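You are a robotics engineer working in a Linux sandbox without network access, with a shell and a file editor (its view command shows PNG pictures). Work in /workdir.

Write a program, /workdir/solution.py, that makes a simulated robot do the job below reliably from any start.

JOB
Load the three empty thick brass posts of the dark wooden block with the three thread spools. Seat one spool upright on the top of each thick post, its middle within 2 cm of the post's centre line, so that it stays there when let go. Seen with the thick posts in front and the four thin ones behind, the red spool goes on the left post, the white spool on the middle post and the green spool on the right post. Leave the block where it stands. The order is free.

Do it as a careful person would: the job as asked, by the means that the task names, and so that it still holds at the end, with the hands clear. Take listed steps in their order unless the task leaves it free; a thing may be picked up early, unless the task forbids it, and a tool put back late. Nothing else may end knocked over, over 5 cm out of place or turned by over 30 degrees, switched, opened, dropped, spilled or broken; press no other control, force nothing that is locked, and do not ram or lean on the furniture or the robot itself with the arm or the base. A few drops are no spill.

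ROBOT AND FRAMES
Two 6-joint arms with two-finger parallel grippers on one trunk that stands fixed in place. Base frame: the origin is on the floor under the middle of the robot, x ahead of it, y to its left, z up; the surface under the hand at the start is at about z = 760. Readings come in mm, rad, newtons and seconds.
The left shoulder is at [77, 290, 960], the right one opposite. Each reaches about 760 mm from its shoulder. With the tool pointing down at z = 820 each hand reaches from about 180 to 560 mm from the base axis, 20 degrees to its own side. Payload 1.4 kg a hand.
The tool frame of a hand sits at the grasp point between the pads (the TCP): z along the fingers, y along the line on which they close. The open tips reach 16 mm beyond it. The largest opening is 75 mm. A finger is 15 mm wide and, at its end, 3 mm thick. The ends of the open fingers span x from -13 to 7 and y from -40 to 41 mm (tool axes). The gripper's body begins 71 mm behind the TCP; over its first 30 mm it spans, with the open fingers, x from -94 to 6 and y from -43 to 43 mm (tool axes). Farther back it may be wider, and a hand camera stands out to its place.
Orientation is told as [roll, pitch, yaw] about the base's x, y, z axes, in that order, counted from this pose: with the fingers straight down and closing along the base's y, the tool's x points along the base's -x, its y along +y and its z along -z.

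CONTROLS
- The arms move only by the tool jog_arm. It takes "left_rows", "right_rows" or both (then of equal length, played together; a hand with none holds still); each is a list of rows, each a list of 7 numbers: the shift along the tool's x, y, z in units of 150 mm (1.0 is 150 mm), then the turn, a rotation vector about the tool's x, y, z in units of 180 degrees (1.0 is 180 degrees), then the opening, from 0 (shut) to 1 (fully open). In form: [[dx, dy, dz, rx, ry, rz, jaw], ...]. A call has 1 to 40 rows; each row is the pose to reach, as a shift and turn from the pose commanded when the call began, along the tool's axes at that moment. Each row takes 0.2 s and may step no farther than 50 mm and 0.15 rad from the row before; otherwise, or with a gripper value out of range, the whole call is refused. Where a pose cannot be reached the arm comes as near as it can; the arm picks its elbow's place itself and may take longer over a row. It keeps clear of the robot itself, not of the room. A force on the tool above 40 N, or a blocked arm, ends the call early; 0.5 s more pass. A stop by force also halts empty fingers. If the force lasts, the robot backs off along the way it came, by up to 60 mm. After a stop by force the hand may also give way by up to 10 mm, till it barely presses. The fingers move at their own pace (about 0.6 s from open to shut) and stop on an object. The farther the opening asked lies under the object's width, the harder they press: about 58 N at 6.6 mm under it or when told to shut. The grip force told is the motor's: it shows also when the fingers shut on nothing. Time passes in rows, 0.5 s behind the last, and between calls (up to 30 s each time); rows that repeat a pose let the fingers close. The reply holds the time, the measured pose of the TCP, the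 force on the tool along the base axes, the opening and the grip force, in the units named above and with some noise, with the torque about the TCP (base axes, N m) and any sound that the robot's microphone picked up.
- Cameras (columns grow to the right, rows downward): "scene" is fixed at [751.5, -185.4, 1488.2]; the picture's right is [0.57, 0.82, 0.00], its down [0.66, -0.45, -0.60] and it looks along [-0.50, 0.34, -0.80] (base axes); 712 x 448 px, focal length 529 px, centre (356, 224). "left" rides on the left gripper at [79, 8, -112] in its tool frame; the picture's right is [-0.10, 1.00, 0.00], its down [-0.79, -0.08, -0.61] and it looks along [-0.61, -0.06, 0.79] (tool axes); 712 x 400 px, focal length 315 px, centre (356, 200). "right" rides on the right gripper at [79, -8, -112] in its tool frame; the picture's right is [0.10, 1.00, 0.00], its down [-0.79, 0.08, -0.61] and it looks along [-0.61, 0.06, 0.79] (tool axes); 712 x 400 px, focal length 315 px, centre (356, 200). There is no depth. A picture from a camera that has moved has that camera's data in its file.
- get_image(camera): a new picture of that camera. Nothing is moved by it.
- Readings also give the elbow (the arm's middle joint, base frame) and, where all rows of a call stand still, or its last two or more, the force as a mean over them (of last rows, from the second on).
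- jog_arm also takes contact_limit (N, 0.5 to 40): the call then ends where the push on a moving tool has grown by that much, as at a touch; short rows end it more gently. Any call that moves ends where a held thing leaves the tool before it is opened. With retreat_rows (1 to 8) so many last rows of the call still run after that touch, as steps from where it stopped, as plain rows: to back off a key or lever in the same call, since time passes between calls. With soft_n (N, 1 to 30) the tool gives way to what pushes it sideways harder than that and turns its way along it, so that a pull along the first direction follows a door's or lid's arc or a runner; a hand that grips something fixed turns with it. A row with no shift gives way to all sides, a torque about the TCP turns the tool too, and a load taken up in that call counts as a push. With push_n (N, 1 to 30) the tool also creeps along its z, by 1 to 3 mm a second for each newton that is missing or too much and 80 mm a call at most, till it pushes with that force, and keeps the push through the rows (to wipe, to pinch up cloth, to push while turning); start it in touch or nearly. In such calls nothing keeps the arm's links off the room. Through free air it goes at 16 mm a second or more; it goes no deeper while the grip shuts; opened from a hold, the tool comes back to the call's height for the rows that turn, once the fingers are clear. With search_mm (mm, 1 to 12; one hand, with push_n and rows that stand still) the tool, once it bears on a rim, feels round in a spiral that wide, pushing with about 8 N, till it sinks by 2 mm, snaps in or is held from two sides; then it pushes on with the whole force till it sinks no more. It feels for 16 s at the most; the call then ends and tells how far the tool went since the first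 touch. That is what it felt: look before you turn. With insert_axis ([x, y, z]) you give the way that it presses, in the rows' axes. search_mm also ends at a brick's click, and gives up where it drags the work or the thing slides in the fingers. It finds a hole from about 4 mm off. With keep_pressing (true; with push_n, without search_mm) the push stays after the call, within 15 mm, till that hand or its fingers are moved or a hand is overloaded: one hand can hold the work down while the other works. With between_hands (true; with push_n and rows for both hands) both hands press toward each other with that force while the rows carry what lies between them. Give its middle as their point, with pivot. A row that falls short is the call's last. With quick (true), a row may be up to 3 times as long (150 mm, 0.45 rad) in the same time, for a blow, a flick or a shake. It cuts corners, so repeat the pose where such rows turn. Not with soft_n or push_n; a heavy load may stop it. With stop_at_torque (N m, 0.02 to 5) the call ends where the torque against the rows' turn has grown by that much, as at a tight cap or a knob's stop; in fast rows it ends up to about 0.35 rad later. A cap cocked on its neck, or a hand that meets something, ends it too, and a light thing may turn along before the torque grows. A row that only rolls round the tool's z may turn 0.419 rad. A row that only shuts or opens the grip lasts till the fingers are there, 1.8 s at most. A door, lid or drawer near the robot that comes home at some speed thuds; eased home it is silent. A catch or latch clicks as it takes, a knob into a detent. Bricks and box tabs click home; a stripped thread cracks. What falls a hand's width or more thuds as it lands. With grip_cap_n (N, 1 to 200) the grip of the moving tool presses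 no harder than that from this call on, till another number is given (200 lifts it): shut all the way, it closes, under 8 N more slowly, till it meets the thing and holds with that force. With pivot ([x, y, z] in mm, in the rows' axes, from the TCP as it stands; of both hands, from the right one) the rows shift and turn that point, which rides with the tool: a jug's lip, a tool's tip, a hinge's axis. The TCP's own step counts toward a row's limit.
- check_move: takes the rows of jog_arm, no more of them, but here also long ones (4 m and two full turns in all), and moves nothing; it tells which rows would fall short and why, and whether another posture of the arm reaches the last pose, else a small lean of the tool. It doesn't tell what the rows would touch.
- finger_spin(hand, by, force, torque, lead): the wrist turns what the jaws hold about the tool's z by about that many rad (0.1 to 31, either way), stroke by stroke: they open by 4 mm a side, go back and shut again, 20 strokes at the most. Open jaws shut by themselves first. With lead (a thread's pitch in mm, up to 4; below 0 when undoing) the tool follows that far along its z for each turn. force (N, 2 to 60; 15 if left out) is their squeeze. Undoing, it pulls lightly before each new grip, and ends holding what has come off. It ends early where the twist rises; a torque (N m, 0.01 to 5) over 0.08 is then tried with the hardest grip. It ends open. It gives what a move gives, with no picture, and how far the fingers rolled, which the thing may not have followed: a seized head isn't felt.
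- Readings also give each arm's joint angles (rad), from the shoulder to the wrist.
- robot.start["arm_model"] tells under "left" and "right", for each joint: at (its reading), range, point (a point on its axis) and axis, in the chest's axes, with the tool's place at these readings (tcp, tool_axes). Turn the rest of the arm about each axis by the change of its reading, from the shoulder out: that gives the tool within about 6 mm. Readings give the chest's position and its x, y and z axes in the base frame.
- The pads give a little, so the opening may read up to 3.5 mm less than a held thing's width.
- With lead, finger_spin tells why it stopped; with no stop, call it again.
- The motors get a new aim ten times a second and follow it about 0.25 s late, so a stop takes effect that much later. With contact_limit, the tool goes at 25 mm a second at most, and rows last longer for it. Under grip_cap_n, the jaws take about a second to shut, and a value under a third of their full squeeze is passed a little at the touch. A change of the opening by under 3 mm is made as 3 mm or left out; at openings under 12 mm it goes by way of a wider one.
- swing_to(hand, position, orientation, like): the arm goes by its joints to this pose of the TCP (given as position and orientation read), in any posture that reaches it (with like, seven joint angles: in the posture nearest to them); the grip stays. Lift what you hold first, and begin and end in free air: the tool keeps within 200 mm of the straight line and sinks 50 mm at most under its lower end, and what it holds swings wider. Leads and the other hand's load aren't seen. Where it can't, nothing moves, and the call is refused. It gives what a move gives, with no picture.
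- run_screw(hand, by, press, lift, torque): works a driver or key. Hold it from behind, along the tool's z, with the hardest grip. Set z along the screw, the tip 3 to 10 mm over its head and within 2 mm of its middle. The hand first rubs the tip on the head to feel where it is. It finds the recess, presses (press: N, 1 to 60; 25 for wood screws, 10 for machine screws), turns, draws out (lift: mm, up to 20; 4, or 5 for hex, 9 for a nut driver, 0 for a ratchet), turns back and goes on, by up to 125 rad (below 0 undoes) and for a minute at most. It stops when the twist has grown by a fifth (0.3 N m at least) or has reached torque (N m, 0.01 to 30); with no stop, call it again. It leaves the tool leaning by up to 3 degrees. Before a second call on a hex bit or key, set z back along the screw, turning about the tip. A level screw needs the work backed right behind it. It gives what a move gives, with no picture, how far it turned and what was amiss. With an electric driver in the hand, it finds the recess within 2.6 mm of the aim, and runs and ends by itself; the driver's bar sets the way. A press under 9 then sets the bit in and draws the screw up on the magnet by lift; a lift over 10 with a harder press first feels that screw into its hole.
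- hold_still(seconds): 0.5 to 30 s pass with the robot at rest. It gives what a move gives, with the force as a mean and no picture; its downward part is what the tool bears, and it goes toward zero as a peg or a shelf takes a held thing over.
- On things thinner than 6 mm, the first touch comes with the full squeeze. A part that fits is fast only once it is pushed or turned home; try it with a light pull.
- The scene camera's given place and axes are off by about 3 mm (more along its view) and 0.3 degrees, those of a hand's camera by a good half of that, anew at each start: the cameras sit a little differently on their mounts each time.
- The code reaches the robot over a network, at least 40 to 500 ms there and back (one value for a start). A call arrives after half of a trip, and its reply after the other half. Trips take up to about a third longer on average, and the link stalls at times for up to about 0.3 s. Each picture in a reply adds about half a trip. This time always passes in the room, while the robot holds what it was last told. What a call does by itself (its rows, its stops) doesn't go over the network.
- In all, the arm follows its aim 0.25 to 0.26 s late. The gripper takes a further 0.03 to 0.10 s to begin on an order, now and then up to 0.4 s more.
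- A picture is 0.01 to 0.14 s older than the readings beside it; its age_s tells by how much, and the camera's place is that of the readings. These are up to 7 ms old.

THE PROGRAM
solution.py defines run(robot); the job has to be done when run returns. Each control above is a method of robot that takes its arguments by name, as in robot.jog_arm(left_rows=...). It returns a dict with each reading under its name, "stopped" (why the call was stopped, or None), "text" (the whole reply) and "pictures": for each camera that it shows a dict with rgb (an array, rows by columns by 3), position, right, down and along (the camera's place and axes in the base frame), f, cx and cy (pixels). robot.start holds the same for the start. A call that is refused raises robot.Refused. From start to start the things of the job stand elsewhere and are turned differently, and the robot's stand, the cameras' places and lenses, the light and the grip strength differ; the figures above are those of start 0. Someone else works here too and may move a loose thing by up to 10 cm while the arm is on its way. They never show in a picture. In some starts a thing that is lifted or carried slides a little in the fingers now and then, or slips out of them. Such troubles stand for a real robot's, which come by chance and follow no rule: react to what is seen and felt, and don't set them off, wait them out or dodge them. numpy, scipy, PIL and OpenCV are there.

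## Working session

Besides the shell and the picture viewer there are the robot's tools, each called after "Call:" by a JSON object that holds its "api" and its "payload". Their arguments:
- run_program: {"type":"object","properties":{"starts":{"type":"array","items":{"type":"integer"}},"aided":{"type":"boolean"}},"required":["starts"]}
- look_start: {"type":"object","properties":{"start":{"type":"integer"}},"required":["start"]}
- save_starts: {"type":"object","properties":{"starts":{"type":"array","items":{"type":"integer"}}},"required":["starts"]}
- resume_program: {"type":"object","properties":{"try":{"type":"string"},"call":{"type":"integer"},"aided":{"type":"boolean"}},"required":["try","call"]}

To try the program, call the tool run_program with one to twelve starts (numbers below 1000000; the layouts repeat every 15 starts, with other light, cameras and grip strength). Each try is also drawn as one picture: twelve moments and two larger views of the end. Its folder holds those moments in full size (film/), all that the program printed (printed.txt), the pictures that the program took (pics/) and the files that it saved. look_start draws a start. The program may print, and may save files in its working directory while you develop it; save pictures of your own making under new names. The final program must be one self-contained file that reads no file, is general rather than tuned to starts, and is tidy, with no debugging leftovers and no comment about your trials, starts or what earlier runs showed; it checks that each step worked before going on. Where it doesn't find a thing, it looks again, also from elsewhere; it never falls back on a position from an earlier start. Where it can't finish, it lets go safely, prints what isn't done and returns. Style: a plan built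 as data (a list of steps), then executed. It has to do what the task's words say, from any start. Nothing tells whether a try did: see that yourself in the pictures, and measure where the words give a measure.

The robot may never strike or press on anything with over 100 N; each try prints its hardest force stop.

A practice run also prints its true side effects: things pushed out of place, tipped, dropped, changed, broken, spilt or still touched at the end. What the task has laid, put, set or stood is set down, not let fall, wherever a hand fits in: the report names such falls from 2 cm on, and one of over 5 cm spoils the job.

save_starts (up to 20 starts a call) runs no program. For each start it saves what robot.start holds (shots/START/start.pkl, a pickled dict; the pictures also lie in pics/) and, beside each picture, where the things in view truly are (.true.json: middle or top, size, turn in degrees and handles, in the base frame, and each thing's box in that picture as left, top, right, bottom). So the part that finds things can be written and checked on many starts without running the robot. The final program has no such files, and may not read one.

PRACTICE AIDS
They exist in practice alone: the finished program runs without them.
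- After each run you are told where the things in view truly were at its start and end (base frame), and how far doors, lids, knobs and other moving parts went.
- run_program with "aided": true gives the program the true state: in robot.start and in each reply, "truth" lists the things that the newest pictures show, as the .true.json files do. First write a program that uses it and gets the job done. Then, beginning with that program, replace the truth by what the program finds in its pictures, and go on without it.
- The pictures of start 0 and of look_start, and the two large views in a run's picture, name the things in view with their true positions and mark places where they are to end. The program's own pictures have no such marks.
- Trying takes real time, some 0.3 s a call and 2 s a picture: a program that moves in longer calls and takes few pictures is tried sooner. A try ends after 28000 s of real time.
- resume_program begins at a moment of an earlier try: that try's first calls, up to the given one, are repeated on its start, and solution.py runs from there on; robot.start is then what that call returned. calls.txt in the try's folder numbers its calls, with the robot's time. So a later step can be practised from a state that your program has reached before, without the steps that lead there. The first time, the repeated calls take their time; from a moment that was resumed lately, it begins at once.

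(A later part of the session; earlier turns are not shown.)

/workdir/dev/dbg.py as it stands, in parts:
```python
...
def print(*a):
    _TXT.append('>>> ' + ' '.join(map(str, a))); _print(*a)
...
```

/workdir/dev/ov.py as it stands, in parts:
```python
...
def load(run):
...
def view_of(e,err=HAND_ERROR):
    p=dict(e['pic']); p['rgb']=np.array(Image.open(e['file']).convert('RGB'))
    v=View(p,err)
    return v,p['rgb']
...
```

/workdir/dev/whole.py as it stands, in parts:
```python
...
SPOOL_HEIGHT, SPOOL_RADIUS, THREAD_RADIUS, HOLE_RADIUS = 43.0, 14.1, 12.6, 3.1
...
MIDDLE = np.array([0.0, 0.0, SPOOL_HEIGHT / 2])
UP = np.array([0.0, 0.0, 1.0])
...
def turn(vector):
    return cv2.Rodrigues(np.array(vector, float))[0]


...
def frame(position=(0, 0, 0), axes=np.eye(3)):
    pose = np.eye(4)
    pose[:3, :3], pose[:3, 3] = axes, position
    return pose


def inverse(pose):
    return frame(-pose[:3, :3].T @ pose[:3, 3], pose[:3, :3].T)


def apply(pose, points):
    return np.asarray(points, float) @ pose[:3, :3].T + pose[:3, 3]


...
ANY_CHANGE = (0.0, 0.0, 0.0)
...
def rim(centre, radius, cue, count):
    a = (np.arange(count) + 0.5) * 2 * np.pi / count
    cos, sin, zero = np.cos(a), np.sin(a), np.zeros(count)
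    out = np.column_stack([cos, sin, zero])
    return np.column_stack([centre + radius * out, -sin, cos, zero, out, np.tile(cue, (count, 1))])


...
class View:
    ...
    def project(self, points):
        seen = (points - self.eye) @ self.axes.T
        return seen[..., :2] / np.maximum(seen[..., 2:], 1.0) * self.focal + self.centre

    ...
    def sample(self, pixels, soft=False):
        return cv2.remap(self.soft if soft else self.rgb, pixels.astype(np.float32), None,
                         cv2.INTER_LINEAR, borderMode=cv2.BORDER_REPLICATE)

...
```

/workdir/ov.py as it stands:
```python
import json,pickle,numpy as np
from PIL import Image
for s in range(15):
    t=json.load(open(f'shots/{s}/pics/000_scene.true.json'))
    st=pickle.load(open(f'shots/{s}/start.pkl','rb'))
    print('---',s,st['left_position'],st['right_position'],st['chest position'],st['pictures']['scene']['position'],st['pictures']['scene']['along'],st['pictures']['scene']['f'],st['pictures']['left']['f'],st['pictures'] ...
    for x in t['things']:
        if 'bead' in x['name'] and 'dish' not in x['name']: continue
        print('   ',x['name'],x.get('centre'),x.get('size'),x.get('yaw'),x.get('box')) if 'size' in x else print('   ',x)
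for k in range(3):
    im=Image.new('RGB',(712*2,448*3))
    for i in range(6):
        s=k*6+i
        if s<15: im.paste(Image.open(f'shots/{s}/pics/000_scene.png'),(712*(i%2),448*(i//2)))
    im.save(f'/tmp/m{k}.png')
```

Call:
{"api": "run_program", "payload": {"starts": [0,2,4,8], "aided": true}}

```text
start 0: the program ran to its end; ended at 277 s after 142 calls; force stops 0; side effects: none; picture: runs/012_start0/film.png
truly, at the start (base frame, mm): thread spool middle [436.0, 167.0, 781.0], turned 50.0 degrees; stick pin stand middle [533.0, 17.0, 780.0], turned -85.0 degrees; thread spool middle [434.0, 58.0, 781.0], turned 52.0 degrees; thread spool middle [428.0, -6.0, 781.0], turned -31.0 degrees; rubber stamp middle [545.0, 125.0, 774.0], turned -84.0 degrees; rubber stamp middle [549.0, 173.0, 774.0], turned -98.0 degrees; rubber stamp middle [545.0, 221.0, 774.0], turned -87.0 degrees; glass bead middle [563.0, -102.0, 768.0], turned -90.0 degrees; glass bead middle [564.0, -120.0, 770.0], turned 11.0 degrees; glass bead middle [562.0, -133.0, 768.0], turned -90.0 degrees; glass bead middle [573.0, -110.0, 770.0], turned 69.0 degrees; bead dish middle [575.0, -125.0, 770.0], turned -90.0 degrees; glass bead middle [581.0, -98.0, 768.0], turned -90.0 degrees; glass bead middle [577.0, -152.0, 770.0], turned -55.0 degrees; glass bead middle [581.0, -139.0, 768.0], turned -90.0 degrees; glass bead middle [584.0, -117.0, 768.0], turned -90.0 degrees
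truly, at the end (base frame, mm): thread spool middle [519.0, 57.0, 817.0], turned 52.0 degrees; stick pin stand middle [533.0, 17.0, 780.0], turned -85.0 degrees; thread spool middle [522.0, 17.0, 817.0], turned 72.0 degrees; thread spool middle [527.0, -27.0, 817.0], turned 125.0 degrees; sponge middle [450.0, 450.0, 776.0]; spray bottle trigger middle [482.0, 558.0, 985.0], turned to -0.0 degrees (shut 0.0, open 20.0); rubber stamp middle [545.0, 221.0, 774.0], turned -87.0 degrees; tassel chain middle [557.0, -356.0, 764.0], turned to 0.0 degrees (shut 0.0, open 75.0); rubber stamp middle [549.0, 173.0, 774.0], turned -98.0 degrees; tassel chain middle [561.0, -347.0, 764.0], turned to 0.0 degrees (shut 0.0, open 75.0); tassel chain middle [555.0, -376.0, 764.0], turned to 0.0 degrees (shut 0.0, open 75.0); tassel chain middle [559.0, -365.0, 764.0], turned to 0.0 degrees (shut 0.0, open 75.0); tassel chain middle [557.0, -385.0, 764.0], turned to 0.0 degrees (shut 0.0, open 75.0); tassel chain middle [555.0, -404.0, 764.0], turned to 0.0 degrees (shut 0.0, open 75.0); tassel chain middle [558.0, -395.0, 764.0], turned to 0.0 degrees (shut 0.0, open 75.0); clasp swivel middle [521.0, -471.0, 761.0], turned to 0.0 degrees (shut 0.0, open 360.0)
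truly, parts that move: spray bottle trigger turns from 0 (shut) to 20 (open) degrees: -0 at the start, -0 to -0 on the way, -0 at the end; tassel chain turns from 0 (shut) to 75 (open) degrees: 0 at the start, 0 to 0 on the way, 0 at the end; tassel chain turns from 0 (shut) to 75 (open) degrees: 0 at the start, 0 to 0 on the way, 0 at the end; tassel chain turns from 0 (shut) to 75 (open) degrees: 0 at the start, 0 to 0 on the way, 0 at the end; tassel chain turns from 0 (shut) to 75 (open) degrees: 0 at the start, 0 to 0 on the way, 0 at the end; tassel chain turns from 0 (shut) to 75 (open) degrees: 0 at the start, 0 to 0 on the way, 0 at the end; tassel chain turns from 0 (shut) to 75 (open) degrees: 0 at the start, 0 to 0 on the way, 0 at the end; tassel chain turns from 0 (shut) to 75 (open) degrees: 0 at the start, 0 to 0 on the way, 0 at the end
Setback: the green spool slipped out.
Setback: the green spool is no longer where it was.
Setback: the green spool is no longer where it was.
Setback: the green spool is no longer where it was.
All three spools are seated.

start 2: the program ran to its end; ended at 245 s after 164 calls; force stops 0; side effects: thread spool tipped; picture: runs/012_start2/film.png
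truly, at the start (base frame, mm): thread spool middle [400.0, 90.0, 781.0], turned 110.0 degrees; stick pin stand middle [502.0, 12.0, 780.0], turned -90.0 degrees; thread spool middle [404.0, 28.0, 781.0], turned 46.0 degrees; thread spool middle [381.0, -113.0, 781.0], turned -79.0 degrees; spray bottle trigger middle [432.0, 558.0, 985.0], turned to -0.0 degrees (shut 0.0, open 20.0); sponge middle [400.0, 450.0, 776.0]; spray bottle middle [450.0, 590.0, 895.0], turned 60.0 degrees; glass bead middle [512.0, -133.0, 768.0], turned -90.0 degrees; glass bead middle [514.0, -120.0, 770.0], turned 11.0 degrees; glass bead middle [513.0, -102.0, 768.0], turned -90.0 degrees; glass bead middle [523.0, -110.0, 770.0], turned 69.0 degrees; glass bead middle [527.0, -152.0, 770.0], turned -55.0 degrees; bead dish middle [525.0, -125.0, 770.0], turned -90.0 degrees; glass bead middle [531.0, -139.0, 768.0], turned -90.0 degrees; glass bead middle [531.0, -98.0, 768.0], turned -90.0 degrees; glass bead middle [534.0, -117.0, 768.0], turned -90.0 degrees
truly, at the end (base frame, mm): thread spool middle [384.0, 29.0, 774.0], turned 94.0 degrees; stick pin stand middle [502.0, 12.0, 780.0], turned -90.0 degrees; thread spool middle [492.0, 12.0, 817.0], turned 29.0 degrees; thread spool middle [381.0, -113.0, 781.0], turned -79.0 degrees; rubber stamp middle [495.0, 125.0, 774.0], turned -84.0 degrees; pin clutch middle [543.0, -4.0, 763.0], turned -90.0 degrees; pin clutch middle [539.0, -21.0, 763.0], turned -87.0 degrees; pin clutch middle [540.0, -42.0, 763.0], turned -81.0 degrees; rubber stamp middle [499.0, 173.0, 774.0], turned -98.0 degrees; glass bead middle [513.0, -102.0, 768.0], turned -90.0 degrees; glass bead middle [531.0, -98.0, 768.0], turned -90.0 degrees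; glass bead middle [523.0, -110.0, 770.0], turned 69.0 degrees; glass bead middle [514.0, -120.0, 770.0], turned 11.0 degrees; flower charm middle [587.0, 52.0, 766.0], turned -61.0 degrees; glass bead middle [512.0, -133.0, 768.0], turned -90.0 degrees; glass bead middle [542.0, -104.0, 768.0], turned -90.0 degrees
truly, parts that move: spray bottle trigger turns from 0 (shut) to 20 (open) degrees: -0 at the start, -0 to -0 on the way, -0 at the end; tassel chain turns from 0 (shut) to 75 (open) degrees: 0 at the start, 0 to 0 on the way, 0 at the end; tassel chain turns from 0 (shut) to 75 (open) degrees: 0 at the start, 0 to 0 on the way, 0 at the end; tassel chain turns from 0 (shut) to 75 (open) degrees: 0 at the start, 0 to 0 on the way, 0 at the end; tassel chain turns from 0 (shut) to 75 (open) degrees: 0 at the start, 0 to 0 on the way, 0 at the end; tassel chain turns from 0 (shut) to 75 (open) degrees: 0 at the start, 0 to 0 on the way, 0 at the end; tassel chain turns from 0 (shut) to 75 (open) degrees: 0 at the start, 0 to 0 on the way, 0 at the end; tassel chain turns from 0 (shut) to 75 (open) degrees: 0 at the start, 0 to 0 on the way, 0 at the end
Setback: the red spool is no longer where it was.
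Setback: the red spool slipped out.
Setback: the fingers missed the red spool.
Setback: the fingers missed the red spool.
Setback: the fingers missed the red spool.
Setback: the fingers missed the red spool.
Setback: the fingers missed the red spool.
Setback: the fingers missed the red spool.
Setback: the fingers missed the red spool.
Setback: the fingers missed the red spool.
Not seated: red, green.

start 4: the program ran to its end; ended at 172 s after 121 calls; force stops 0; side effects: thread spool tipped; picture: runs/012_start4/film.png
truly, at the start (base frame, mm): thread spool middle [363.0, 82.0, 781.0], turned -103.0 degrees; stick pin stand middle [452.0, -38.0, 780.0], turned -90.0 degrees; thread spool middle [350.0, 8.0, 781.0], turned 105.0 degrees; thread spool middle [353.0, -142.0, 781.0], turned -96.0 degrees; rubber stamp middle [445.0, 75.0, 774.0], turned -84.0 degrees; rubber stamp middle [449.0, 123.0, 774.0], turned -98.0 degrees; rubber stamp middle [445.0, 171.0, 774.0], turned -87.0 degrees; glass bead middle [463.0, -152.0, 768.0], turned -90.0 degrees; glass bead middle [464.0, -170.0, 770.0], turned 11.0 degrees; glass bead middle [462.0, -183.0, 768.0], turned -90.0 degrees; glass bead middle [473.0, -160.0, 770.0], turned 69.0 degrees; glass bead middle [481.0, -148.0, 768.0], turned -90.0 degrees; bead dish middle [475.0, -175.0, 770.0], turned -90.0 degrees; glass bead middle [484.0, -167.0, 768.0], turned -90.0 degrees; glass bead middle [477.0, -202.0, 770.0], turned -55.0 degrees; glass bead middle [481.0, -189.0, 768.0], turned -90.0 degrees
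truly, at the end (base frame, mm): thread spool middle [440.0, 5.0, 817.0], turned -91.0 degrees; stick pin stand middle [452.0, -38.0, 780.0], turned -90.0 degrees; thread spool middle [440.0, -38.0, 817.0], turned 147.0 degrees; thread spool middle [442.0, -80.0, 817.0], turned -100.0 degrees; spray bottle trigger middle [382.0, 508.0, 985.0], turned to -0.0 degrees (shut 0.0, open 20.0); sponge middle [350.0, 400.0, 776.0]; rubber stamp middle [445.0, 171.0, 774.0], turned -87.0 degrees; glass bead middle [462.0, -183.0, 768.0], turned -90.0 degrees; tassel chain middle [461.0, -397.0, 764.0], turned to 0.0 degrees (shut 0.0, open 75.0); tassel chain middle [457.0, -406.0, 764.0], turned to 0.0 degrees (shut 0.0, open 75.0); glass bead middle [477.0, -202.0, 770.0], turned -55.0 degrees; card blank middle [488.0, -295.0, 760.0], turned -88.0 degrees; glass bead middle [464.0, -170.0, 770.0], turned 11.0 degrees; tassel chain middle [459.0, -415.0, 764.0], turned to 0.0 degrees (shut 0.0, open 75.0); spray bottle middle [400.0, 540.0, 895.0], turned 60.0 degrees; tassel chain middle [455.0, -426.0, 764.0], turned to 0.0 degrees (shut 0.0, open 75.0)
truly, parts that move: tassel chain turns from 0 (shut) to 75 (open) degrees: 0 at the start, 0 to 0 on the way, 0 at the end; tassel chain turns from 0 (shut) to 75 (open) degrees: 0 at the start, 0 to 0 on the way, 0 at the end; tassel chain turns from 0 (shut) to 75 (open) degrees: 0 at the start, 0 to 0 on the way, 0 at the end; tassel chain turns from 0 (shut) to 75 (open) degrees: 0 at the start, 0 to 0 on the way, 0 at the end; tassel chain turns from 0 (shut) to 75 (open) degrees: 0 at the start, 0 to 0 on the way, 0 at the end; spray bottle trigger turns from 0 (shut) to 20 (open) degrees: -0 at the start, -0 to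 -0 on the way, -0 at the end; tassel chain turns from 0 (shut) to 75 (open) degrees: 0 at the start, 0 to 0 on the way, 0 at the end
Setback: the white spool is no longer where it was.
Setback: the red spool slipped out.
All three spools are seated.

start 8: the program ran to its end; ended at 276 s after 153 calls; force stops 0; side effects: thread spool tipped; picture: runs/012_start8/film.png
truly, at the start (base frame, mm): thread spool middle [387.0, 52.0, 781.0], turned 111.0 degrees; stick pin stand middle [502.0, -38.0, 780.0], turned -90.0 degrees; thread spool middle [387.0, -68.0, 781.0], turned 10.0 degrees; thread spool middle [362.0, -161.0, 781.0], turned 179.0 degrees; sponge middle [400.0, 400.0, 776.0]; spray bottle middle [450.0, 540.0, 895.0], turned 60.0 degrees; glass bead middle [514.0, -170.0, 770.0], turned 11.0 degrees; glass bead middle [513.0, -152.0, 768.0], turned -90.0 degrees; glass bead middle [512.0, -183.0, 768.0], turned -90.0 degrees; glass bead middle [523.0, -160.0, 770.0], turned 69.0 degrees; bead dish middle [525.0, -175.0, 770.0], turned -90.0 degrees; glass bead middle [527.0, -202.0, 770.0], turned -55.0 degrees; glass bead middle [531.0, -148.0, 768.0], turned -90.0 degrees; glass bead middle [531.0, -189.0, 768.0], turned -90.0 degrees; glass bead middle [534.0, -167.0, 768.0], turned -90.0 degrees; glass bead middle [542.0, -154.0, 768.0], turned -90.0 degrees
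truly, at the end (base frame, mm): thread spool middle [387.0, 52.0, 781.0], turned 111.0 degrees; stick pin stand middle [502.0, -38.0, 780.0], turned -90.0 degrees; thread spool middle [428.0, -73.0, 774.0], turned 81.0 degrees; thread spool middle [362.0, -161.0, 781.0], turned 179.0 degrees; pin clutch middle [539.0, -71.0, 763.0], turned -87.0 degrees; pin clutch middle [540.0, -92.0, 763.0], turned -81.0 degrees; glass bead middle [513.0, -152.0, 768.0], turned -90.0 degrees; pin clutch middle [543.0, -54.0, 763.0], turned -90.0 degrees; glass bead middle [531.0, -148.0, 768.0], turned -90.0 degrees; glass bead middle [523.0, -160.0, 770.0], turned 69.0 degrees; glass bead middle [514.0, -170.0, 770.0], turned 11.0 degrees; glass bead middle [512.0, -183.0, 768.0], turned -90.0 degrees; glass bead middle [542.0, -154.0, 768.0], turned -90.0 degrees; bead dish middle [525.0, -175.0, 770.0], turned -90.0 degrees; glass bead middle [534.0, -167.0, 768.0], turned -90.0 degrees; glass bead middle [547.0, -166.0, 770.0], turned -82.0 degrees
truly, parts that move: tassel chain turns from 0 (shut) to 75 (open) degrees: 0 at the start, 0 to 0 on the way, 0 at the end; tassel chain turns from 0 (shut) to 75 (open) degrees: 0 at the start, 0 to 0 on the way, 0 at the end; tassel chain turns from 0 (shut) to 75 (open) degrees: 0 at the start, 0 to 0 on the way, 0 at the end; tassel chain turns from 0 (shut) to 75 (open) degrees: 0 at the start, 0 to 0 on the way, 0 at the end
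Setback: the white spool slipped out.
Setback: the fingers missed the white spool.
Setback: the fingers missed the white spool.
Setback: the fingers missed the white spool.
Setback: the fingers missed the white spool.
Setback: the fingers missed the white spool.
Setback: the fingers missed the white spool.
Setback: the fingers missed the white spool.
Setback: the fingers missed the white spool.
Setback: the fingers missed the white spool.
Not seated: red, white, green.
```

```bash
cd /workdir; for s in 0 2 4 8; do echo == $s; grep -n -A26 SABOTAGE runs/012_start$s/notes.txt | cut -d- -f2- | cut -c1-190; done
```

```text
== 0
37:73 SABOTAGE row 5 of 6
>>> Setback: the green spool slipped out.
 76 t131.8 survey la0.7 sr0.85 sg0.13 sw0.88 gr0.84 ['r', 'w'] green[449. -45. 774.]L block [535.2  17.8 760.1]
 79 t141.6 pick q0.73 green=None [0.43, 0.95, 0.59] left miss [-50.4  -6.1  16.3] err [ -4.2 -12.3  10.1]
>>> Setback: the green spool is no longer where it was.
 81 t149.8 survey la0.7 sr0.85 sg0.13 sw0.88 gr0.83 ['r', 'w'] green[449. -45. 774.]L block [535.3  17.7 760.1]
 84 t159.3 pick q0.72 green=None [0.46, 0.98, 0.6] left miss [-49.4  -4.5  20.6] err [ -4.1 -12.6   9.8]
>>> Setback: the green spool is no longer where it was.
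 86 t167.2 survey la0.71 sr0.85 sg0.12 sw0.88 gr0.83 ['r', 'w'] green[449. -45. 774.]L block [535.3  17.6 760.1]
 89 t176.7 pick q0.70 green=None [0.41, 0.85, 0.52] left miss [-51.4  -4.7  18.7] err [ -4.  -12.2   9.3]
>>> Setback: the green spool is no longer where it was.
 91 t184.9 survey la0.71 sr0.85 sg0.12 sw0.88 gr0.84 ['r', 'w'] green[449. -45. 774.]L block [535.3  17.5 760.1]
 94 t194.1 pick q0.71 green=green [0.41, 0.91, 0.55] left miss [-51.   -4.2  19.1] err [ -4.  -12.    9.7]
 97 t199.1 pick q0.71 green=green [0.28, 0.7, 0.43] left miss [-23.1   3.3   0.8] err [ -3.1 -10.    9.8]
100 t203.0 pick q0.69 green=None [0.39, 1.04, 0.69] left miss [-1.6  0.8 -1.6] err [ -3.9 -10.3   9.1]
103 t207.6 hold q0.61 w25.8 mid [ 5.2  0.1 -0.2] lean [23.8 -1.4]
106 t215.5 hold q0.62 w25.8 mid [3.1 1.1 1.7] lean [21.1 -0.7]
111 t223.2 put [418.   32.  764.1]
112 t225.8 released
115 t231.6 survey la0.71 sr0.85 sg0.12 sw0.87 gr0.89 ['r', 'w'] green[407.  29. 781.] block [535.3  17.4 760.1]
118 t238.1 pick q0.84 green=green [0.16, 0.15, 0.05] right miss [-30.4  -0.1  60.1] err [ 5.2 13.1  8.1]
121 t243.5 pick q0.80 green=green [0.18, 0.16, 0.05] right miss [ 3.6 -2.9 24.4] err [ 2.6 12.1  7.3]
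125 t248.6 pick q0.70 green=green [0.14, 0.12, 0.03] right miss [ 1.7  0.8 -1.6] err [ 2.2 10.3  7.7]
128 t253.5 hold q0.50 w24.6 mid [-1.8 -2.1  1.9] lean [-1.4 -0.4]
130 t257.0 hold q0.53 w24.6 mid [-2.1 -2.7  2.2] lean [-1.5 -0. ]
130 t257.0 seat q0.62 hovering foot [ -5.3 -15.3  32.8] lean [ 0.7 -1.2] TRUE[ -3.7 -16.6  32.4]t1
132 t260.1 hold q0.56 w24.6 mid [-2.5 -2.   2.3] lean [-0.7 -0.7]
== 2
24:50 SABOTAGE row 4 of 13
>>> Setback: the red spool slipped out.
 53 t 75.7 survey la0.7 sw0.89 sg0.12 sr0.15 gr0.85 re0.7 ['w'] green[ 384. -115.  781.] red[386.  31. 774.]L block [504.2   9.2 759.9]
 56 t 82.6 pick q0.79 red=red [1.21, 0.42, 0.43] left miss [-66.   -1.2 -22.8] err [ 0.7  3.4 -1.6]
 59 t 86.5 pick q0.76 red=red [0.89, 0.33, 0.32] left miss [-22.4  -0.    0.6] err [ 1.6  3.8 -0.8]
 62 t 89.2 pick q0.68 red=None [0.72, 0.35, 0.34] left miss [ 1.4  0.5 -0.3] err [ 1.4  3.9 -0.8]
>>> Setback: the fingers missed the red spool.
 66 t 97.2 survey la0.7 sw0.89 sg0.12 sr0.15 gr0.85 re0.71 ['w'] green[ 384. -115.  781.] red[386.  31. 774.]L block [504.2   9.2 759.9]
 69 t103.6 pick q0.79 red=red [1.21, 0.42, 0.42] left miss [-64.8  -2.4 -24.8] err [ 1.1  4.5 -1.6]
 73 t108.0 pick q0.73 red=red [0.88, 0.32, 0.31] left miss [-22.7  -0.5  -0.3] err [ 1.7  4.2 -1.2]
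 76 t110.7 pick q0.65 red=None [0.72, 0.34, 0.33] left miss [ 1.  -0.6  0.5] err [ 1.4  4.4 -0.8]
>>> Setback: the fingers missed the red spool.
 80 t118.6 survey la0.71 sw0.89 sg0.13 sr0.14 gr0.85 re0.7 ['w'] green[ 384. -115.  781.] red[386.  30. 774.]L block [504.2   9.2 759.9]
 83 t124.7 pick q0.79 red=red [1.2, 0.41, 0.42] left miss [-65.7  -1.2 -25. ] err [ 0.7  4.8 -1.9]
 86 t128.4 pick q0.74 red=red [0.87, 0.33, 0.33] left miss [-22.1  -0.4  -0.8] err [ 1.6  5.5 -1.1]
 89 t131.1 pick q0.68 red=None [0.72, 0.35, 0.35] left miss [ 0.3 -0.   0.5] err [ 1.  5. -1.]
>>> Setback: the fingers missed the red spool.
 93 t139.1 survey la0.71 sw0.89 sg0.13 sr0.14 gr0.85 re0.7 ['w'] green[ 384. -115.  781.] red[386.  30. 774.]L block [504.1   9.2 759.9]
 96 t145.3 pick q0.78 red=red [1.18, 0.4, 0.41] left miss [-65.6   0.4 -24.1] err [ 0.4  4.3 -2. ]
 99 t148.9 pick q0.73 red=red [0.85, 0.33, 0.32] left miss [-21.9  -0.4  -1.3] err [ 1.5  5.2 -1. ]
104 t153.1 pick q0.65 red=None [0.72, 0.33, 0.33] left miss [-0.1 -0.7  1.1] err [ 1.4  5.4 -1. ]
>>> Setback: the fingers missed the red spool.
108 t161.0 survey la0.71 sw0.89 sg0.13 sr0.12 gr0.85 re0.68 ['w'] green[ 384. -115.  781.] red[386.  29. 774.]L block [504.1   9.2 759.8]
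111 t167.5 pick q0.80 red=red [1.19, 0.4, 0.41] left miss [-65.8   1.4 -24. ] err [ 0.3  4.4 -2.1]
114 t171.4 pick q0.73 red=red [0.85, 0.32, 0.32] left miss [-22.   -0.4  -0.1] err [ 1.2  5.1 -1.1]
117 t173.9 pick q0.66 red=None [0.71, 0.34, 0.34] left miss [ 0.6 -0.4  0.1] err [ 1.6  5.  -0.9]
>>> Setback: the fingers missed the red spool.
== 4
24:52 SABOTAGE row 3 of 6
>>> Setback: the red spool slipped out.
 55 t 84.2 survey la0.74 sr0.1 sg0.09 sw0.89 re0.5 gr0.91 ['w'] green[ 353. -139.  781.] block [452.7 -35.7 760.3]
 56 t 84.2 survey sr0.09 re0.5 ['w'] green[ 353. -139.  781.] block [452.7 -35.7 760.3]
 59 t 95.3 survey sr0.0 re0.73 ['w'] green[ 353. -139.  781.] red[370.  -4. 774.] block [452.7 -35.7 760.3]
 62 t101.5 pick q0.69 red=red [0.83, 0.19, 0.17] left miss [-35.4   1.4  55.5] err [ 3.7 -7.5  1.2]
 65 t105.7 pick q0.67 red=red [0.9, 0.21, 0.19] left miss [-1.  -3.8 23.3] err [ 7.6 -7.7  2.6]
 70 t110.6 pick q0.73 red=red [0.84, 0.19, 0.17] left miss [ 0.3 -1.8 -1.3] err [10.3 -7.2  3.1]
 73 t112.8 pick q0.75 red=red [0.83, 0.19, 0.17] left miss [-0.3 -0.3 -0.8] err [10.5 -7.2  3.1]
 76 t116.5 hold q0.62 w25.2 mid [0.2 1.4 0.5] lean [-0.3 -0.7]
 78 t118.7 hold q0.62 w25.2 mid [0.7 1.5 0.6] lean [-0.6 -0.8]
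 78 t118.7 seat q0.54 hovering foot [-0.4 10.7 37. ] lean [-3.1  1.2] TRUE[-0.6 11.3 36.4]t177
 81 t122.0 hold q0.67 w25.2 mid [0.2 1.6 0.4] lean [-0.5 -0.8]
 81 t122.0 seat q0.54 aligning foot [ 3.2 -0.6 11.4] lean [-1.6  1. ] TRUE[ 3.4  1.3 11.4]t178
 83 t123.8 hold q0.64 w25.2 mid [-0.1  1.2  0.1] lean [-0.4 -0.7]
 83 t123.8 seat q0.53 aligning foot [ 0.6 -0.2  6.1] lean [-0.6  0.4] TRUE[0.4 0.3 5.4]t179
 85 t125.4 hold q0.68 w25.2 mid [0.4 1.2 0.5] lean [-0.4 -0.6]
 85 t125.4 seat q0.50 down foot [-0.8  0.6 -0.1] lean [-0.1  0. ] TRUE[-0.6  1.3  0.4]t180
 86 t127.7 released
 88 t129.9 after  ['w'] green[ 353. -139.  781.] block [452.7 -35.7 760.3] TRUE[-0.6  1.3 -0.6]t180
 90 t133.8 survey sr0.74 la0.72 sg0.08 sw0.95 gr0.91 ['r', 'w'] green[ 353. -139.  781.] block [452.8 -35.8 760.3]
 93 t138.3 pick q0.89 green=green [0.19, 0.22, 0.08] right miss [-29.   -4.6  57.7] err [-0.7  7.1  5.7]
 96 t142.5 pick q0.85 green=green [0.23, 0.27, 0.11] right miss [ 1.9 -0.6 23. ] err [-2.2  6.3  5.6]
100 t146.5 pick q0.78 green=green [0.19, 0.23, 0.09] right miss [ 3.3  0.3 -0.6] err [-2.   3.5  6. ]
103 t148.6 pick q0.78 green=green [0.19, 0.22, 0.09] right miss [-0.4  0.1 -0.7] err [-2.   3.8  6.2]
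106 t152.6 hold q0.56 w25.2 mid [1.3 1.1 1.3] lean [-1.4  0.9]
108 t155.2 hold q0.60 w25.2 mid [1.3 1.8 1.8] lean [-0.6  0.9]
== 8
7:21 SABOTAGE row 1 of 6
>>> Setback: the white spool slipped out.
 24 t 39.9 survey la0.79 sr0.11 sg0.27 sw0.1 re0.84 gr0.89 wh0.9 [] red[386.  54. 781.] green[ 360. -160.  781.] white[427. -71. 774.]L block [502.4 -37.5 760.2]
 27 t 48.8 pick q0.78 white=white [1.17, 1.37, 1.42] left miss [-66.4   6.1 -19.7] err [ -5.3 -15.5  11. ]
 30 t 52.8 pick q0.75 white=white [1.04, 1.16, 1.18] left miss [-25.4  -3.7  -1.5] err [ -3.7 -11.8   9.9]
 35 t 57.8 pick q0.68 white=white [0.79, 0.88, 0.89] left miss [-1.5 -1.1  1.6] err [ -4.4 -11.    9.5]
>>> Setback: the fingers missed the white spool.
 39 t 67.0 survey la0.8 sr0.11 sg0.29 sw0.09 re0.83 gr0.89 wh0.92 [] red[386.  54. 781.] green[ 360. -160.  781.] white[426. -77. 774.]L block [502.5 -37.6 760.3]
 42 t 76.8 pick q0.79 white=white [1.2, 1.36, 1.4] left miss [-62.9   3.2 -21.8] err [ -6.3 -15.4  11.8]
 45 t 80.8 pick q0.78 white=white [1.03, 1.16, 1.17] left miss [-24.1  -3.8  -2.5] err [ -4.2 -11.6  10.9]
 50 t 85.8 pick q0.67 white=white [0.79, 0.86, 0.88] left miss [ 0.5 -0.3  1. ] err [ -4.5 -10.9  10. ]
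>>> Setback: the fingers missed the white spool.
 54 t 95.1 survey la0.79 sr0.11 sg0.29 sw0.1 re0.83 gr0.89 wh0.87 [] red[386.  54. 781.] green[ 360. -160.  781.] white[426. -77. 774.]L block [502.5 -37.6 760.4]
 57 t104.8 pick q0.80 white=white [1.17, 1.32, 1.36] left miss [-63.2   6.6 -22.5] err [ -6.  -15.   12.3]
 61 t109.8 pick q0.77 white=white [1.04, 1.17, 1.19] left miss [-25.6  -3.9  -0.9] err [ -4.4 -11.9  11.3]
 66 t114.6 pick q0.69 white=white [0.76, 0.83, 0.85] left miss [ 0.8 -0.6  1. ] err [ -4.7 -10.5  10.3]
>>> Setback: the fingers missed the white spool.
 70 t123.9 survey la0.79 sr0.11 sg0.22 sw0.11 re0.83 gr0.89 wh0.87 [] red[386.  54. 781.] green[ 360. -160.  781.] white[426. -76. 774.]L block [502.6 -37.6 760.5]
 73 t132.8 pick q0.80 white=white [1.16, 1.32, 1.36] left miss [-62.    6.3 -23.6] err [ -6.5 -15.4  12.5]
 77 t137.9 pick q0.76 white=white [1.05, 1.18, 1.21] left miss [-26.1  -4.1  -2.8] err [ -4.3 -11.5  11.2]
 80 t140.9 pick q0.71 white=white [0.78, 0.87, 0.88] left miss [-0.2 -0.6  1.6] err [ -5.1 -10.6  10.2]
>>> Setback: the fingers missed the white spool.
 84 t150.1 survey la0.8 sr0.1 sg0.23 sw0.11 re0.83 gr0.89 wh0.89 [] red[386.  54. 781.] green[ 360. -160.  781.] white[426. -75. 774.]L block [502.7 -37.6 760.6]
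 87 t158.8 pick q0.80 white=white [1.2, 1.35, 1.39] left miss [-61.2   7.3 -27.6] err [ -6.9 -15.7  12.6]
 91 t163.7 pick q0.76 white=white [1.04, 1.15, 1.18] left miss [-25.7  -5.3  -2.6] err [ -4.2 -11.9  10.8]
 95 t167.6 pick q0.70 white=white [0.76, 0.84, 0.85] left miss [ 0.4 -0.6  1.1] err [ -4.7 -10.6   9.9]
>>> Setback: the fingers missed the white spool.
```

View /workdir/runs/012_start8/film.png

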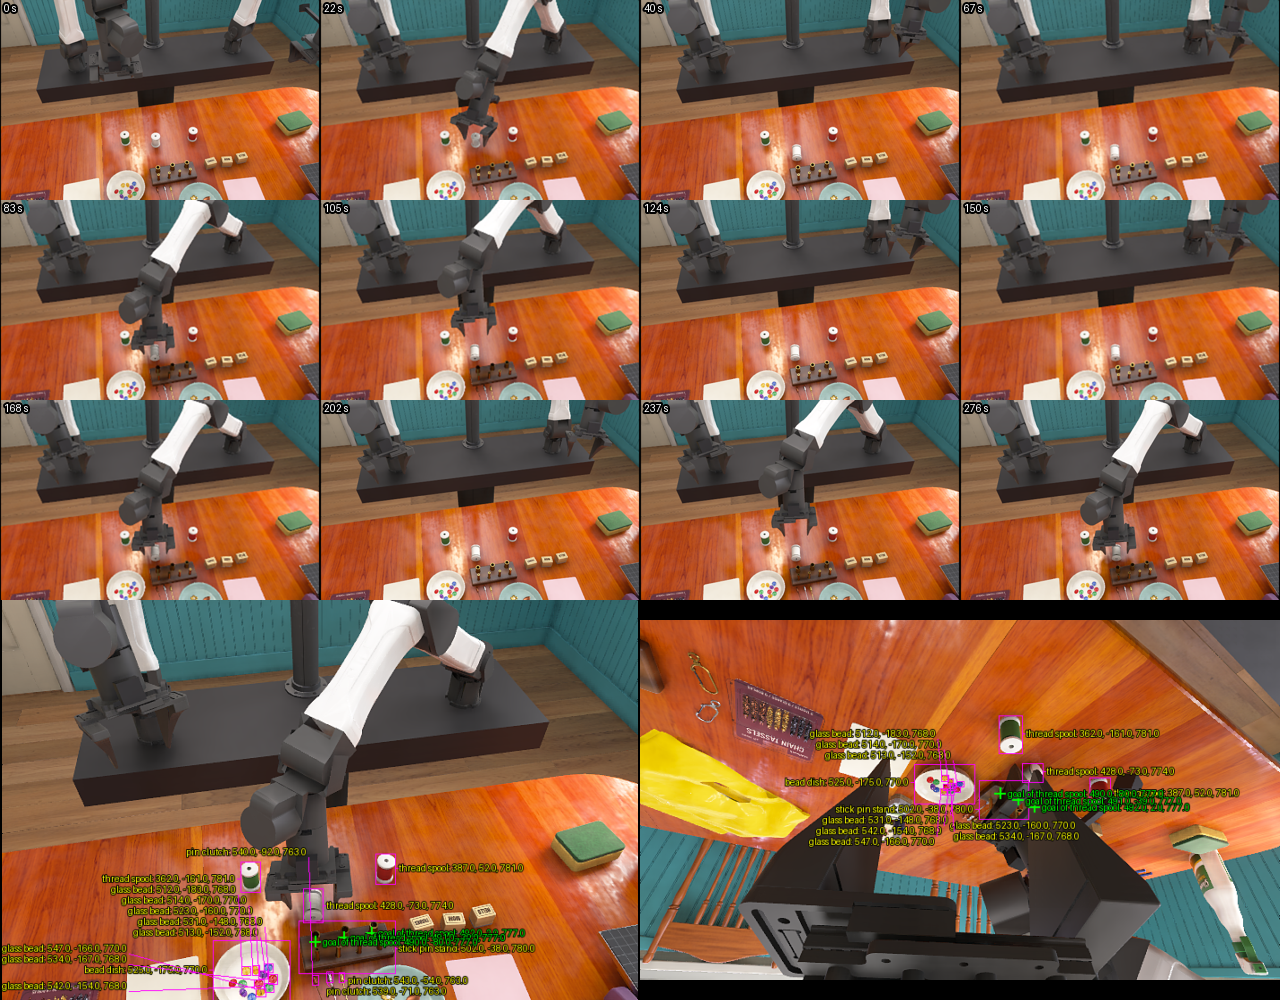

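```bash
cd /workdir; python3 - <<'E'
import pickle,numpy as np
for s in (2,8,0):
    L=pickle.load(open(f'runs/012_start{s}/log.pkl','rb'))
    print(s,[(l['n'],l['width']) for l in L if l['tag']=='play' and l['rows']==5 and l['width']<45][:14])
E
ls runs/012_start4/pics | head -80 | tr '\n' ' '; sed -n 1,12p dev/mont.py; sed -n 60,66p runs/012_start2/calls.txt | cut -c1-300
```

```text
2 [(13, 25.3), (47, 24.8), (63, 15.6), (77, 15.4), (90, 15.4), (105, 15.4), (118, 15.4), (131, 15.4), (147, 15.4), (163, 15.4)]
8 [(18, 25.3), (36, 15.4), (51, 15.4), (67, 15.4), (81, 15.4), (96, 15.4), (109, 15.6), (123, 15.6), (137, 15.4), (152, 15.4)]
0 [(15, 25.2), (20, 24.9), (41, 25.2), (46, 25.2), (70, 24.6), (101, 25.8), (126, 24.6), (131, 24.6)]
000_left.json 000_left.png 000_right.json 000_right.png 000_scene.json 000_scene.png 003_scene.json 003_scene.png 006_scene.json 006_scene.png 007_right.json 007_right.png 009_scene.json 009_scene.png 012_scene.json 012_scene.png 013_left.json 013_left.png 016_left.json 016_left.png 022_left.json 022_left.png 026_left.json 026_left.png 028_left.json 028_left.png 033_left.json 033_left.png 037_left.json 037_left.png 039_left.json 039_left.png 043_left.json 043_left.png 045_scene.json 045_scene.png 047_scene.json 047_scene.png 048_left.json 048_left.png 053_left.json 053_left.png 056_left.json 056_left.png 060_left.json 060_left.png 065_scene.json 065_scene.png 066_scene.json 066_scene.png 068_left.json 068_left.png 073_scene.json 073_scene.png 074_left.json 074_left.png 077_left.json 077_left.png 083_left.json 083_left.png 086_left.json 086_left.png 090_left.json 090_left.png 092_left.json 092_left.png 096_left.json 096_left.png 098_left.json 098_left.png 100_left.json 100_left.png 104_left.json 104_left.png 106_scene.json 106_scene.png 108_scene.json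 108_scene.png 109_right.json 109_right.png import sys
from PIL import Image
# mont.py out cols scale files...   (file may end in :x0,y0,x1,y1)
out,cols,sc=sys.argv[1],int(sys.argv[2]),float(sys.argv[3]);ims=[]
for f in sys.argv[4:]:
    box=None
    if ':' in f: f,b=f.split(':');box=tuple(int(x) for x in b.split(','))
    i=Image.open(f).convert('RGB')
    if box: i=i.crop(box)
    ims.append(i.resize((int(i.width*sc),int(i.height*sc)),Image.BICUBIC))
w=max(i.width for i in ims);h=max(i.height for i in ims)
m=Image.new('RGB',(w*cols,h*((len(ims)+cols-1)//cols)))
60 88.3 s jog_arm
61 89.2 s jog_arm
62 89.3 s get_image
63 91.4 s jog_arm
64 93.5 s jog_arm
65 97.2 s jog_arm
66 97.3 s get_image
```

```bash
cd /workdir; python3 dev/mont.py /tmp/m.png 2 0.9 runs/012_start4/pics/056_left.png runs/012_start4/pics/083_left.png runs/012_start4/pics/065_scene.png runs/012_start4/pics/068_left.png; ls runs/012_start2/pics/*left.png | sed -n 12,22p | tr '\n' ' '
```

```text
runs/012_start2/pics/089_left.png runs/012_start2/pics/097_left.png runs/012_start2/pics/100_left.png runs/012_start2/pics/103_left.png runs/012_start2/pics/111_left.png runs/012_start2/pics/114_left.png runs/012_start2/pics/120_left.png runs/012_start2/pics/127_left.png runs/012_start2/pics/130_left.png runs/012_start2/pics/133_left.png runs/012_start2/pics/141_left.png 
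```

View /tmp/m.png

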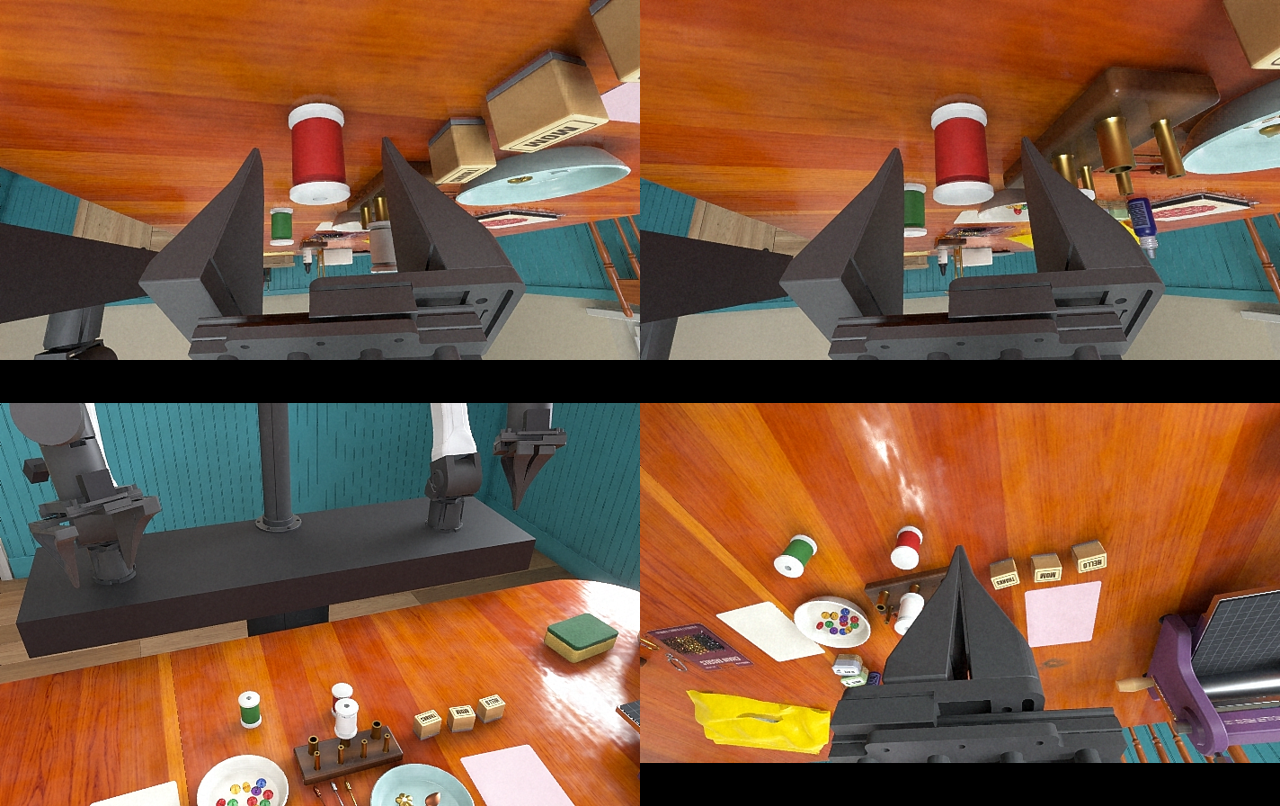

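```bash
cd /workdir; P=runs/012_start4/pics; python3 dev/mont.py /tmp/m.png 4 2.6 $P/048_left.png:300,110,420,250 $P/053_left.png:300,130,420,270 $P/074_left.png:300,110,420,250 $P/077_left.png:300,130,420,270 $P/056_left.png:300,110,420,250 $P/083_left.png:300,110,420,250 $P/068_left.png:140,110,260,250 $P/068_left.png:240,110,360,250;  P=runs/012_start2/pics; ls $P/*left.png | sed -n 7,16p
```

```text
runs/012_start2/pics/065_left.png
runs/012_start2/pics/068_left.png
runs/012_start2/pics/072_left.png
runs/012_start2/pics/081_left.png
runs/012_start2/pics/085_left.png
runs/012_start2/pics/089_left.png
runs/012_start2/pics/097_left.png
runs/012_start2/pics/100_left.png
runs/012_start2/pics/103_left.png
runs/012_start2/pics/111_left.png
```

View /tmp/m.png

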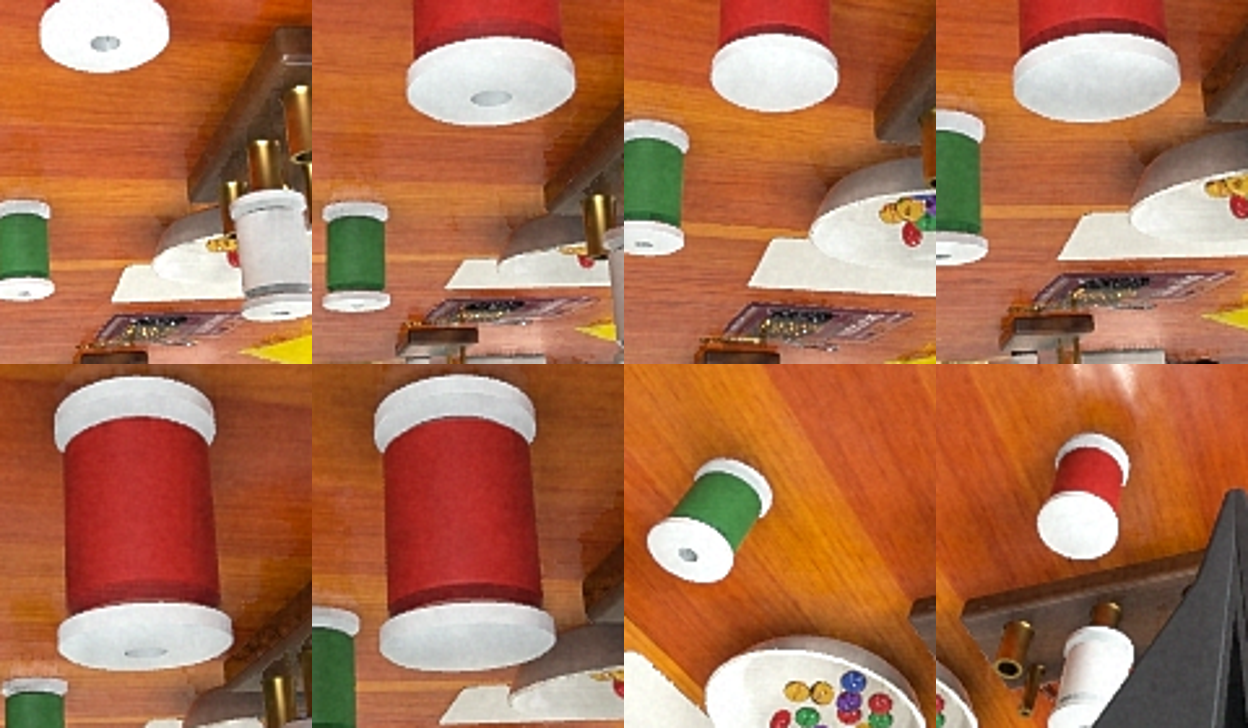

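```bash
cd /workdir; cat dev/ov.py; cat dev/t_scene.py | head -40
```

```text
"""ov.py run out n1 n2 ... : zoomed overlay of logged matches (n = spy call number)"""
import sys,pickle,glob,json,numpy as np,cv2
sys.path.insert(0,'dev')
from whole import *
from PIL import Image
def load(run):
    L=[e for e in pickle.load(open(run+'/log.pkl','rb')) if e['tag']!='play']
    pics={}
    for f in sorted(glob.glob(run+'/pics/*.json')):
        if 'true' in f: continue
        j=json.load(open(f)); pics[f]=j
    for e in L:
        if e['pic'] is None: continue
        c=[(np.linalg.norm(np.array(j['position'])-e['pic']['position'])+abs((j.get('age_s') or 0)-(e['pic'].get('age_s') or 0)),f) for f,j in pics.items() if not f.split('/')[-1].startswith('000')]
        e['file']=min(c)[1].replace('.json','.png')
    return L
def view_of(e,err=HAND_ERROR):
    p=dict(e['pic']); p['rgb']=np.array(Image.open(e['file']).convert('RGB'))
    v=View(p,err)
    return v,p['rgb']
def draw(img,v,items,S,box):
    x0,y0,x1,y1=box
    im=cv2.resize(img[y0:y1,x0:x1],None,fx=S,fy=S,interpolation=cv2.INTER_CUBIC)
    for shape,pose,others,col in items:
        pts,px,n,c=v.outline(shape,pose,others)
        for p in px: cv2.circle(im,(int((p[0]+.5-x0)*S),int((p[1]+.5-y0)*S)),1,col,-1)
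    return im
if __name__=='__main__':
    run,out=sys.argv[1:3]; L=load(run); tiles=[]
    for n in sys.argv[3:]:
        es=[e for e in L if e['n']==int(n) and e['pose'] is not None]
        v,img=view_of(es[0]); items=[]
        for e in es:
            sh=BLOCK if e['tag']=='seat' else SPOOL[e.get('colour') or 'white']
            items.append((sh,e['pose'],[(BLOCK if c=='block' else SPOOL[c],p) for c,p in e['others']],(0,255,255) if sh is BLOCK else (0,0,255)))
        c=v.project(apply(es[0]['pose'],MIDDLE)).astype(int); w,h=(100,90) if len(es)==1 else (130,110)
        if len(es)>1: c=c+(0,-25)
        x0=int(np.clip(c[0]-w,0,712-2*w)); y0=int(np.clip(c[1]-h,0,img.shape[0]-2*h))
        im=draw(img,v,items,300/w,(x0,y0,x0+2*w,y0+2*h)); tiles.append(cv2.resize(im,(600,524)))
    while len(tiles)%2: tiles.append(tiles[0]*0)
    Image.fromarray(np.vstack([np.hstack(tiles[i:i+2]) for i in range(0,len(tiles),2)])).save(out)
import sys,pickle,time,json,glob;sys.path.insert(0,'dev')
from whole import *
np.set_printoptions(precision=1,suppress=True,linewidth=190)
cam=sys.argv[1]
for s in [int(a) for a in sys.argv[2:]]:
    st=pickle.load(open(f'shots/{s}/start.pkl','rb'));T=json.load(open(f'shots/{s}/pics/000_scene.true.json'))['things']
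    v=View(st['pictures'][cam],SCENE_ERROR if cam=='scene' else HAND_ERROR);t=time.time()
    b=find_block(v);t1=time.time();f=find_spools(v,list(POST),[(BLOCK,b)] if b is not None else []);t2=time.time()
    tb=[x for x in T if 'stand' in x['name']][0];ts=sorted([x['centre'] for x in T if 'spool' in x['name']],key=lambda c:-c[1])
    o=f"{s} B {LAST_Q['block']} "+(f"{np.linalg.norm(apply(b,[0,0,20])-tb['centre']):.1f} {np.degrees(turn_vector(b[:3,:3]))[2]-tb['yaw']-90:.1f} |" if b is not None else 'MISSING')
    for c,tc in zip(POST,ts):
        if c in f: spool_colour(v,f[c])
        o+=f" {c[0]} {LAST_Q[c]:.2f} {np.linalg.norm(apply(f[c],MIDDLE)-tc):.1f}{'' if f[c][2,2]>.9 else 'LYING'}" if c in f else f' {c} MISSING'
    if b is not None: o+=' seated '+str([c for c in POST if is_seated(v,b,c)])+str(max(LAST_Q['seated '+c] for c in POST))
    print(o.replace(', ',' '),f'{t2-t:.0f}s')
```

```bash
cd /workdir; cat > dev/t_hole.py <<'E'
import sys,glob;sys.path.insert(0,'dev')
from ov import *
def stat(view,pose):
    if apply(inverse(pose),view.eye)[2]<MIDDLE[2]: pose=pose@frame(UP*43,turn((0,np.pi,0)))
    def b(points): return view.sample(view.project(apply(pose,points))[None])[0].mean(1)
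    top=UP*SPOOL_HEIGHT
    face=np.median(b(rim(top,6.5,ANY_CHANGE,16)[:,:3]))
    hole=np.sort(b(np.vstack([rim(top,r,ANY_CHANGE,12)[:,:3] for r in (1,2,3)])))[:10].mean()
    e=apply(inverse(pose),view.eye)-top
    return hole/face,face,np.degrees(np.arcsin(e[2]/np.linalg.norm(e)))
R=[]
for run in sorted(glob.glob('runs/0[01]*/log.pkl')):
    run=run[:-8]
    if int(run[5:8])<9: continue
    try: L=load(run)
    except Exception as ex: continue
    prev=None
    for e in L:
        if e['tag']=='pick' and prev!='pick' and e['q']>0.5 and abs(e['pose'][2,2])>.7:
            v,_=view_of(e); R.append((*stat(v,e['pose']),run,e['n'],e['colour']))
        prev=e['tag']
R.sort()
print(len(R),np.round([r[0] for r in R],2))
for r in R[-6:]: print(r)
E
python3 dev/t_hole.py
```

```text
61 [0.18 0.2  0.2  0.2  0.22 0.22 0.22 0.22 0.24 0.24 0.24 0.24 0.26 0.27
 0.28 0.29 0.3  0.3  0.3  0.31 0.31 0.32 0.33 0.36 0.38 0.38 0.38 0.39
 0.39 0.41 0.43 0.43 0.44 0.45 0.5  0.56 0.57 0.57 0.57 0.57 0.58 0.6
 0.61 0.61 0.67 0.7  0.7  0.71 0.71 0.72 0.74 0.76 0.76 0.77 0.8  0.81
 0.83 0.86 0.89 0.93 1.  ]
(np.float32(0.8142543), np.float32(250.69841), np.float64(29.272718348408127), 'runs/012_start0', 33, 'red')
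(np.float32(0.8276165), np.float32(248.62115), np.float64(29.74917499962777), 'runs/009_start0', 35, 'red')
(np.float32(0.86028373), np.float32(235.17664), np.float64(30.04626800954425), 'runs/010_start6', 5, 'white')
(np.float32(0.8884991), np.float32(254.14403), np.float64(31.17277853881572), 'runs/010_start6', 34, 'red')
(np.float32(0.9301115), np.float32(254.49747), np.float64(31.349921888899388), 'runs/010_start1', 32, 'red')
(np.float32(1.0011133), np.float32(233.40088), np.float64(28.66089815756172), 'runs/012_start4', 62, 'red')
```

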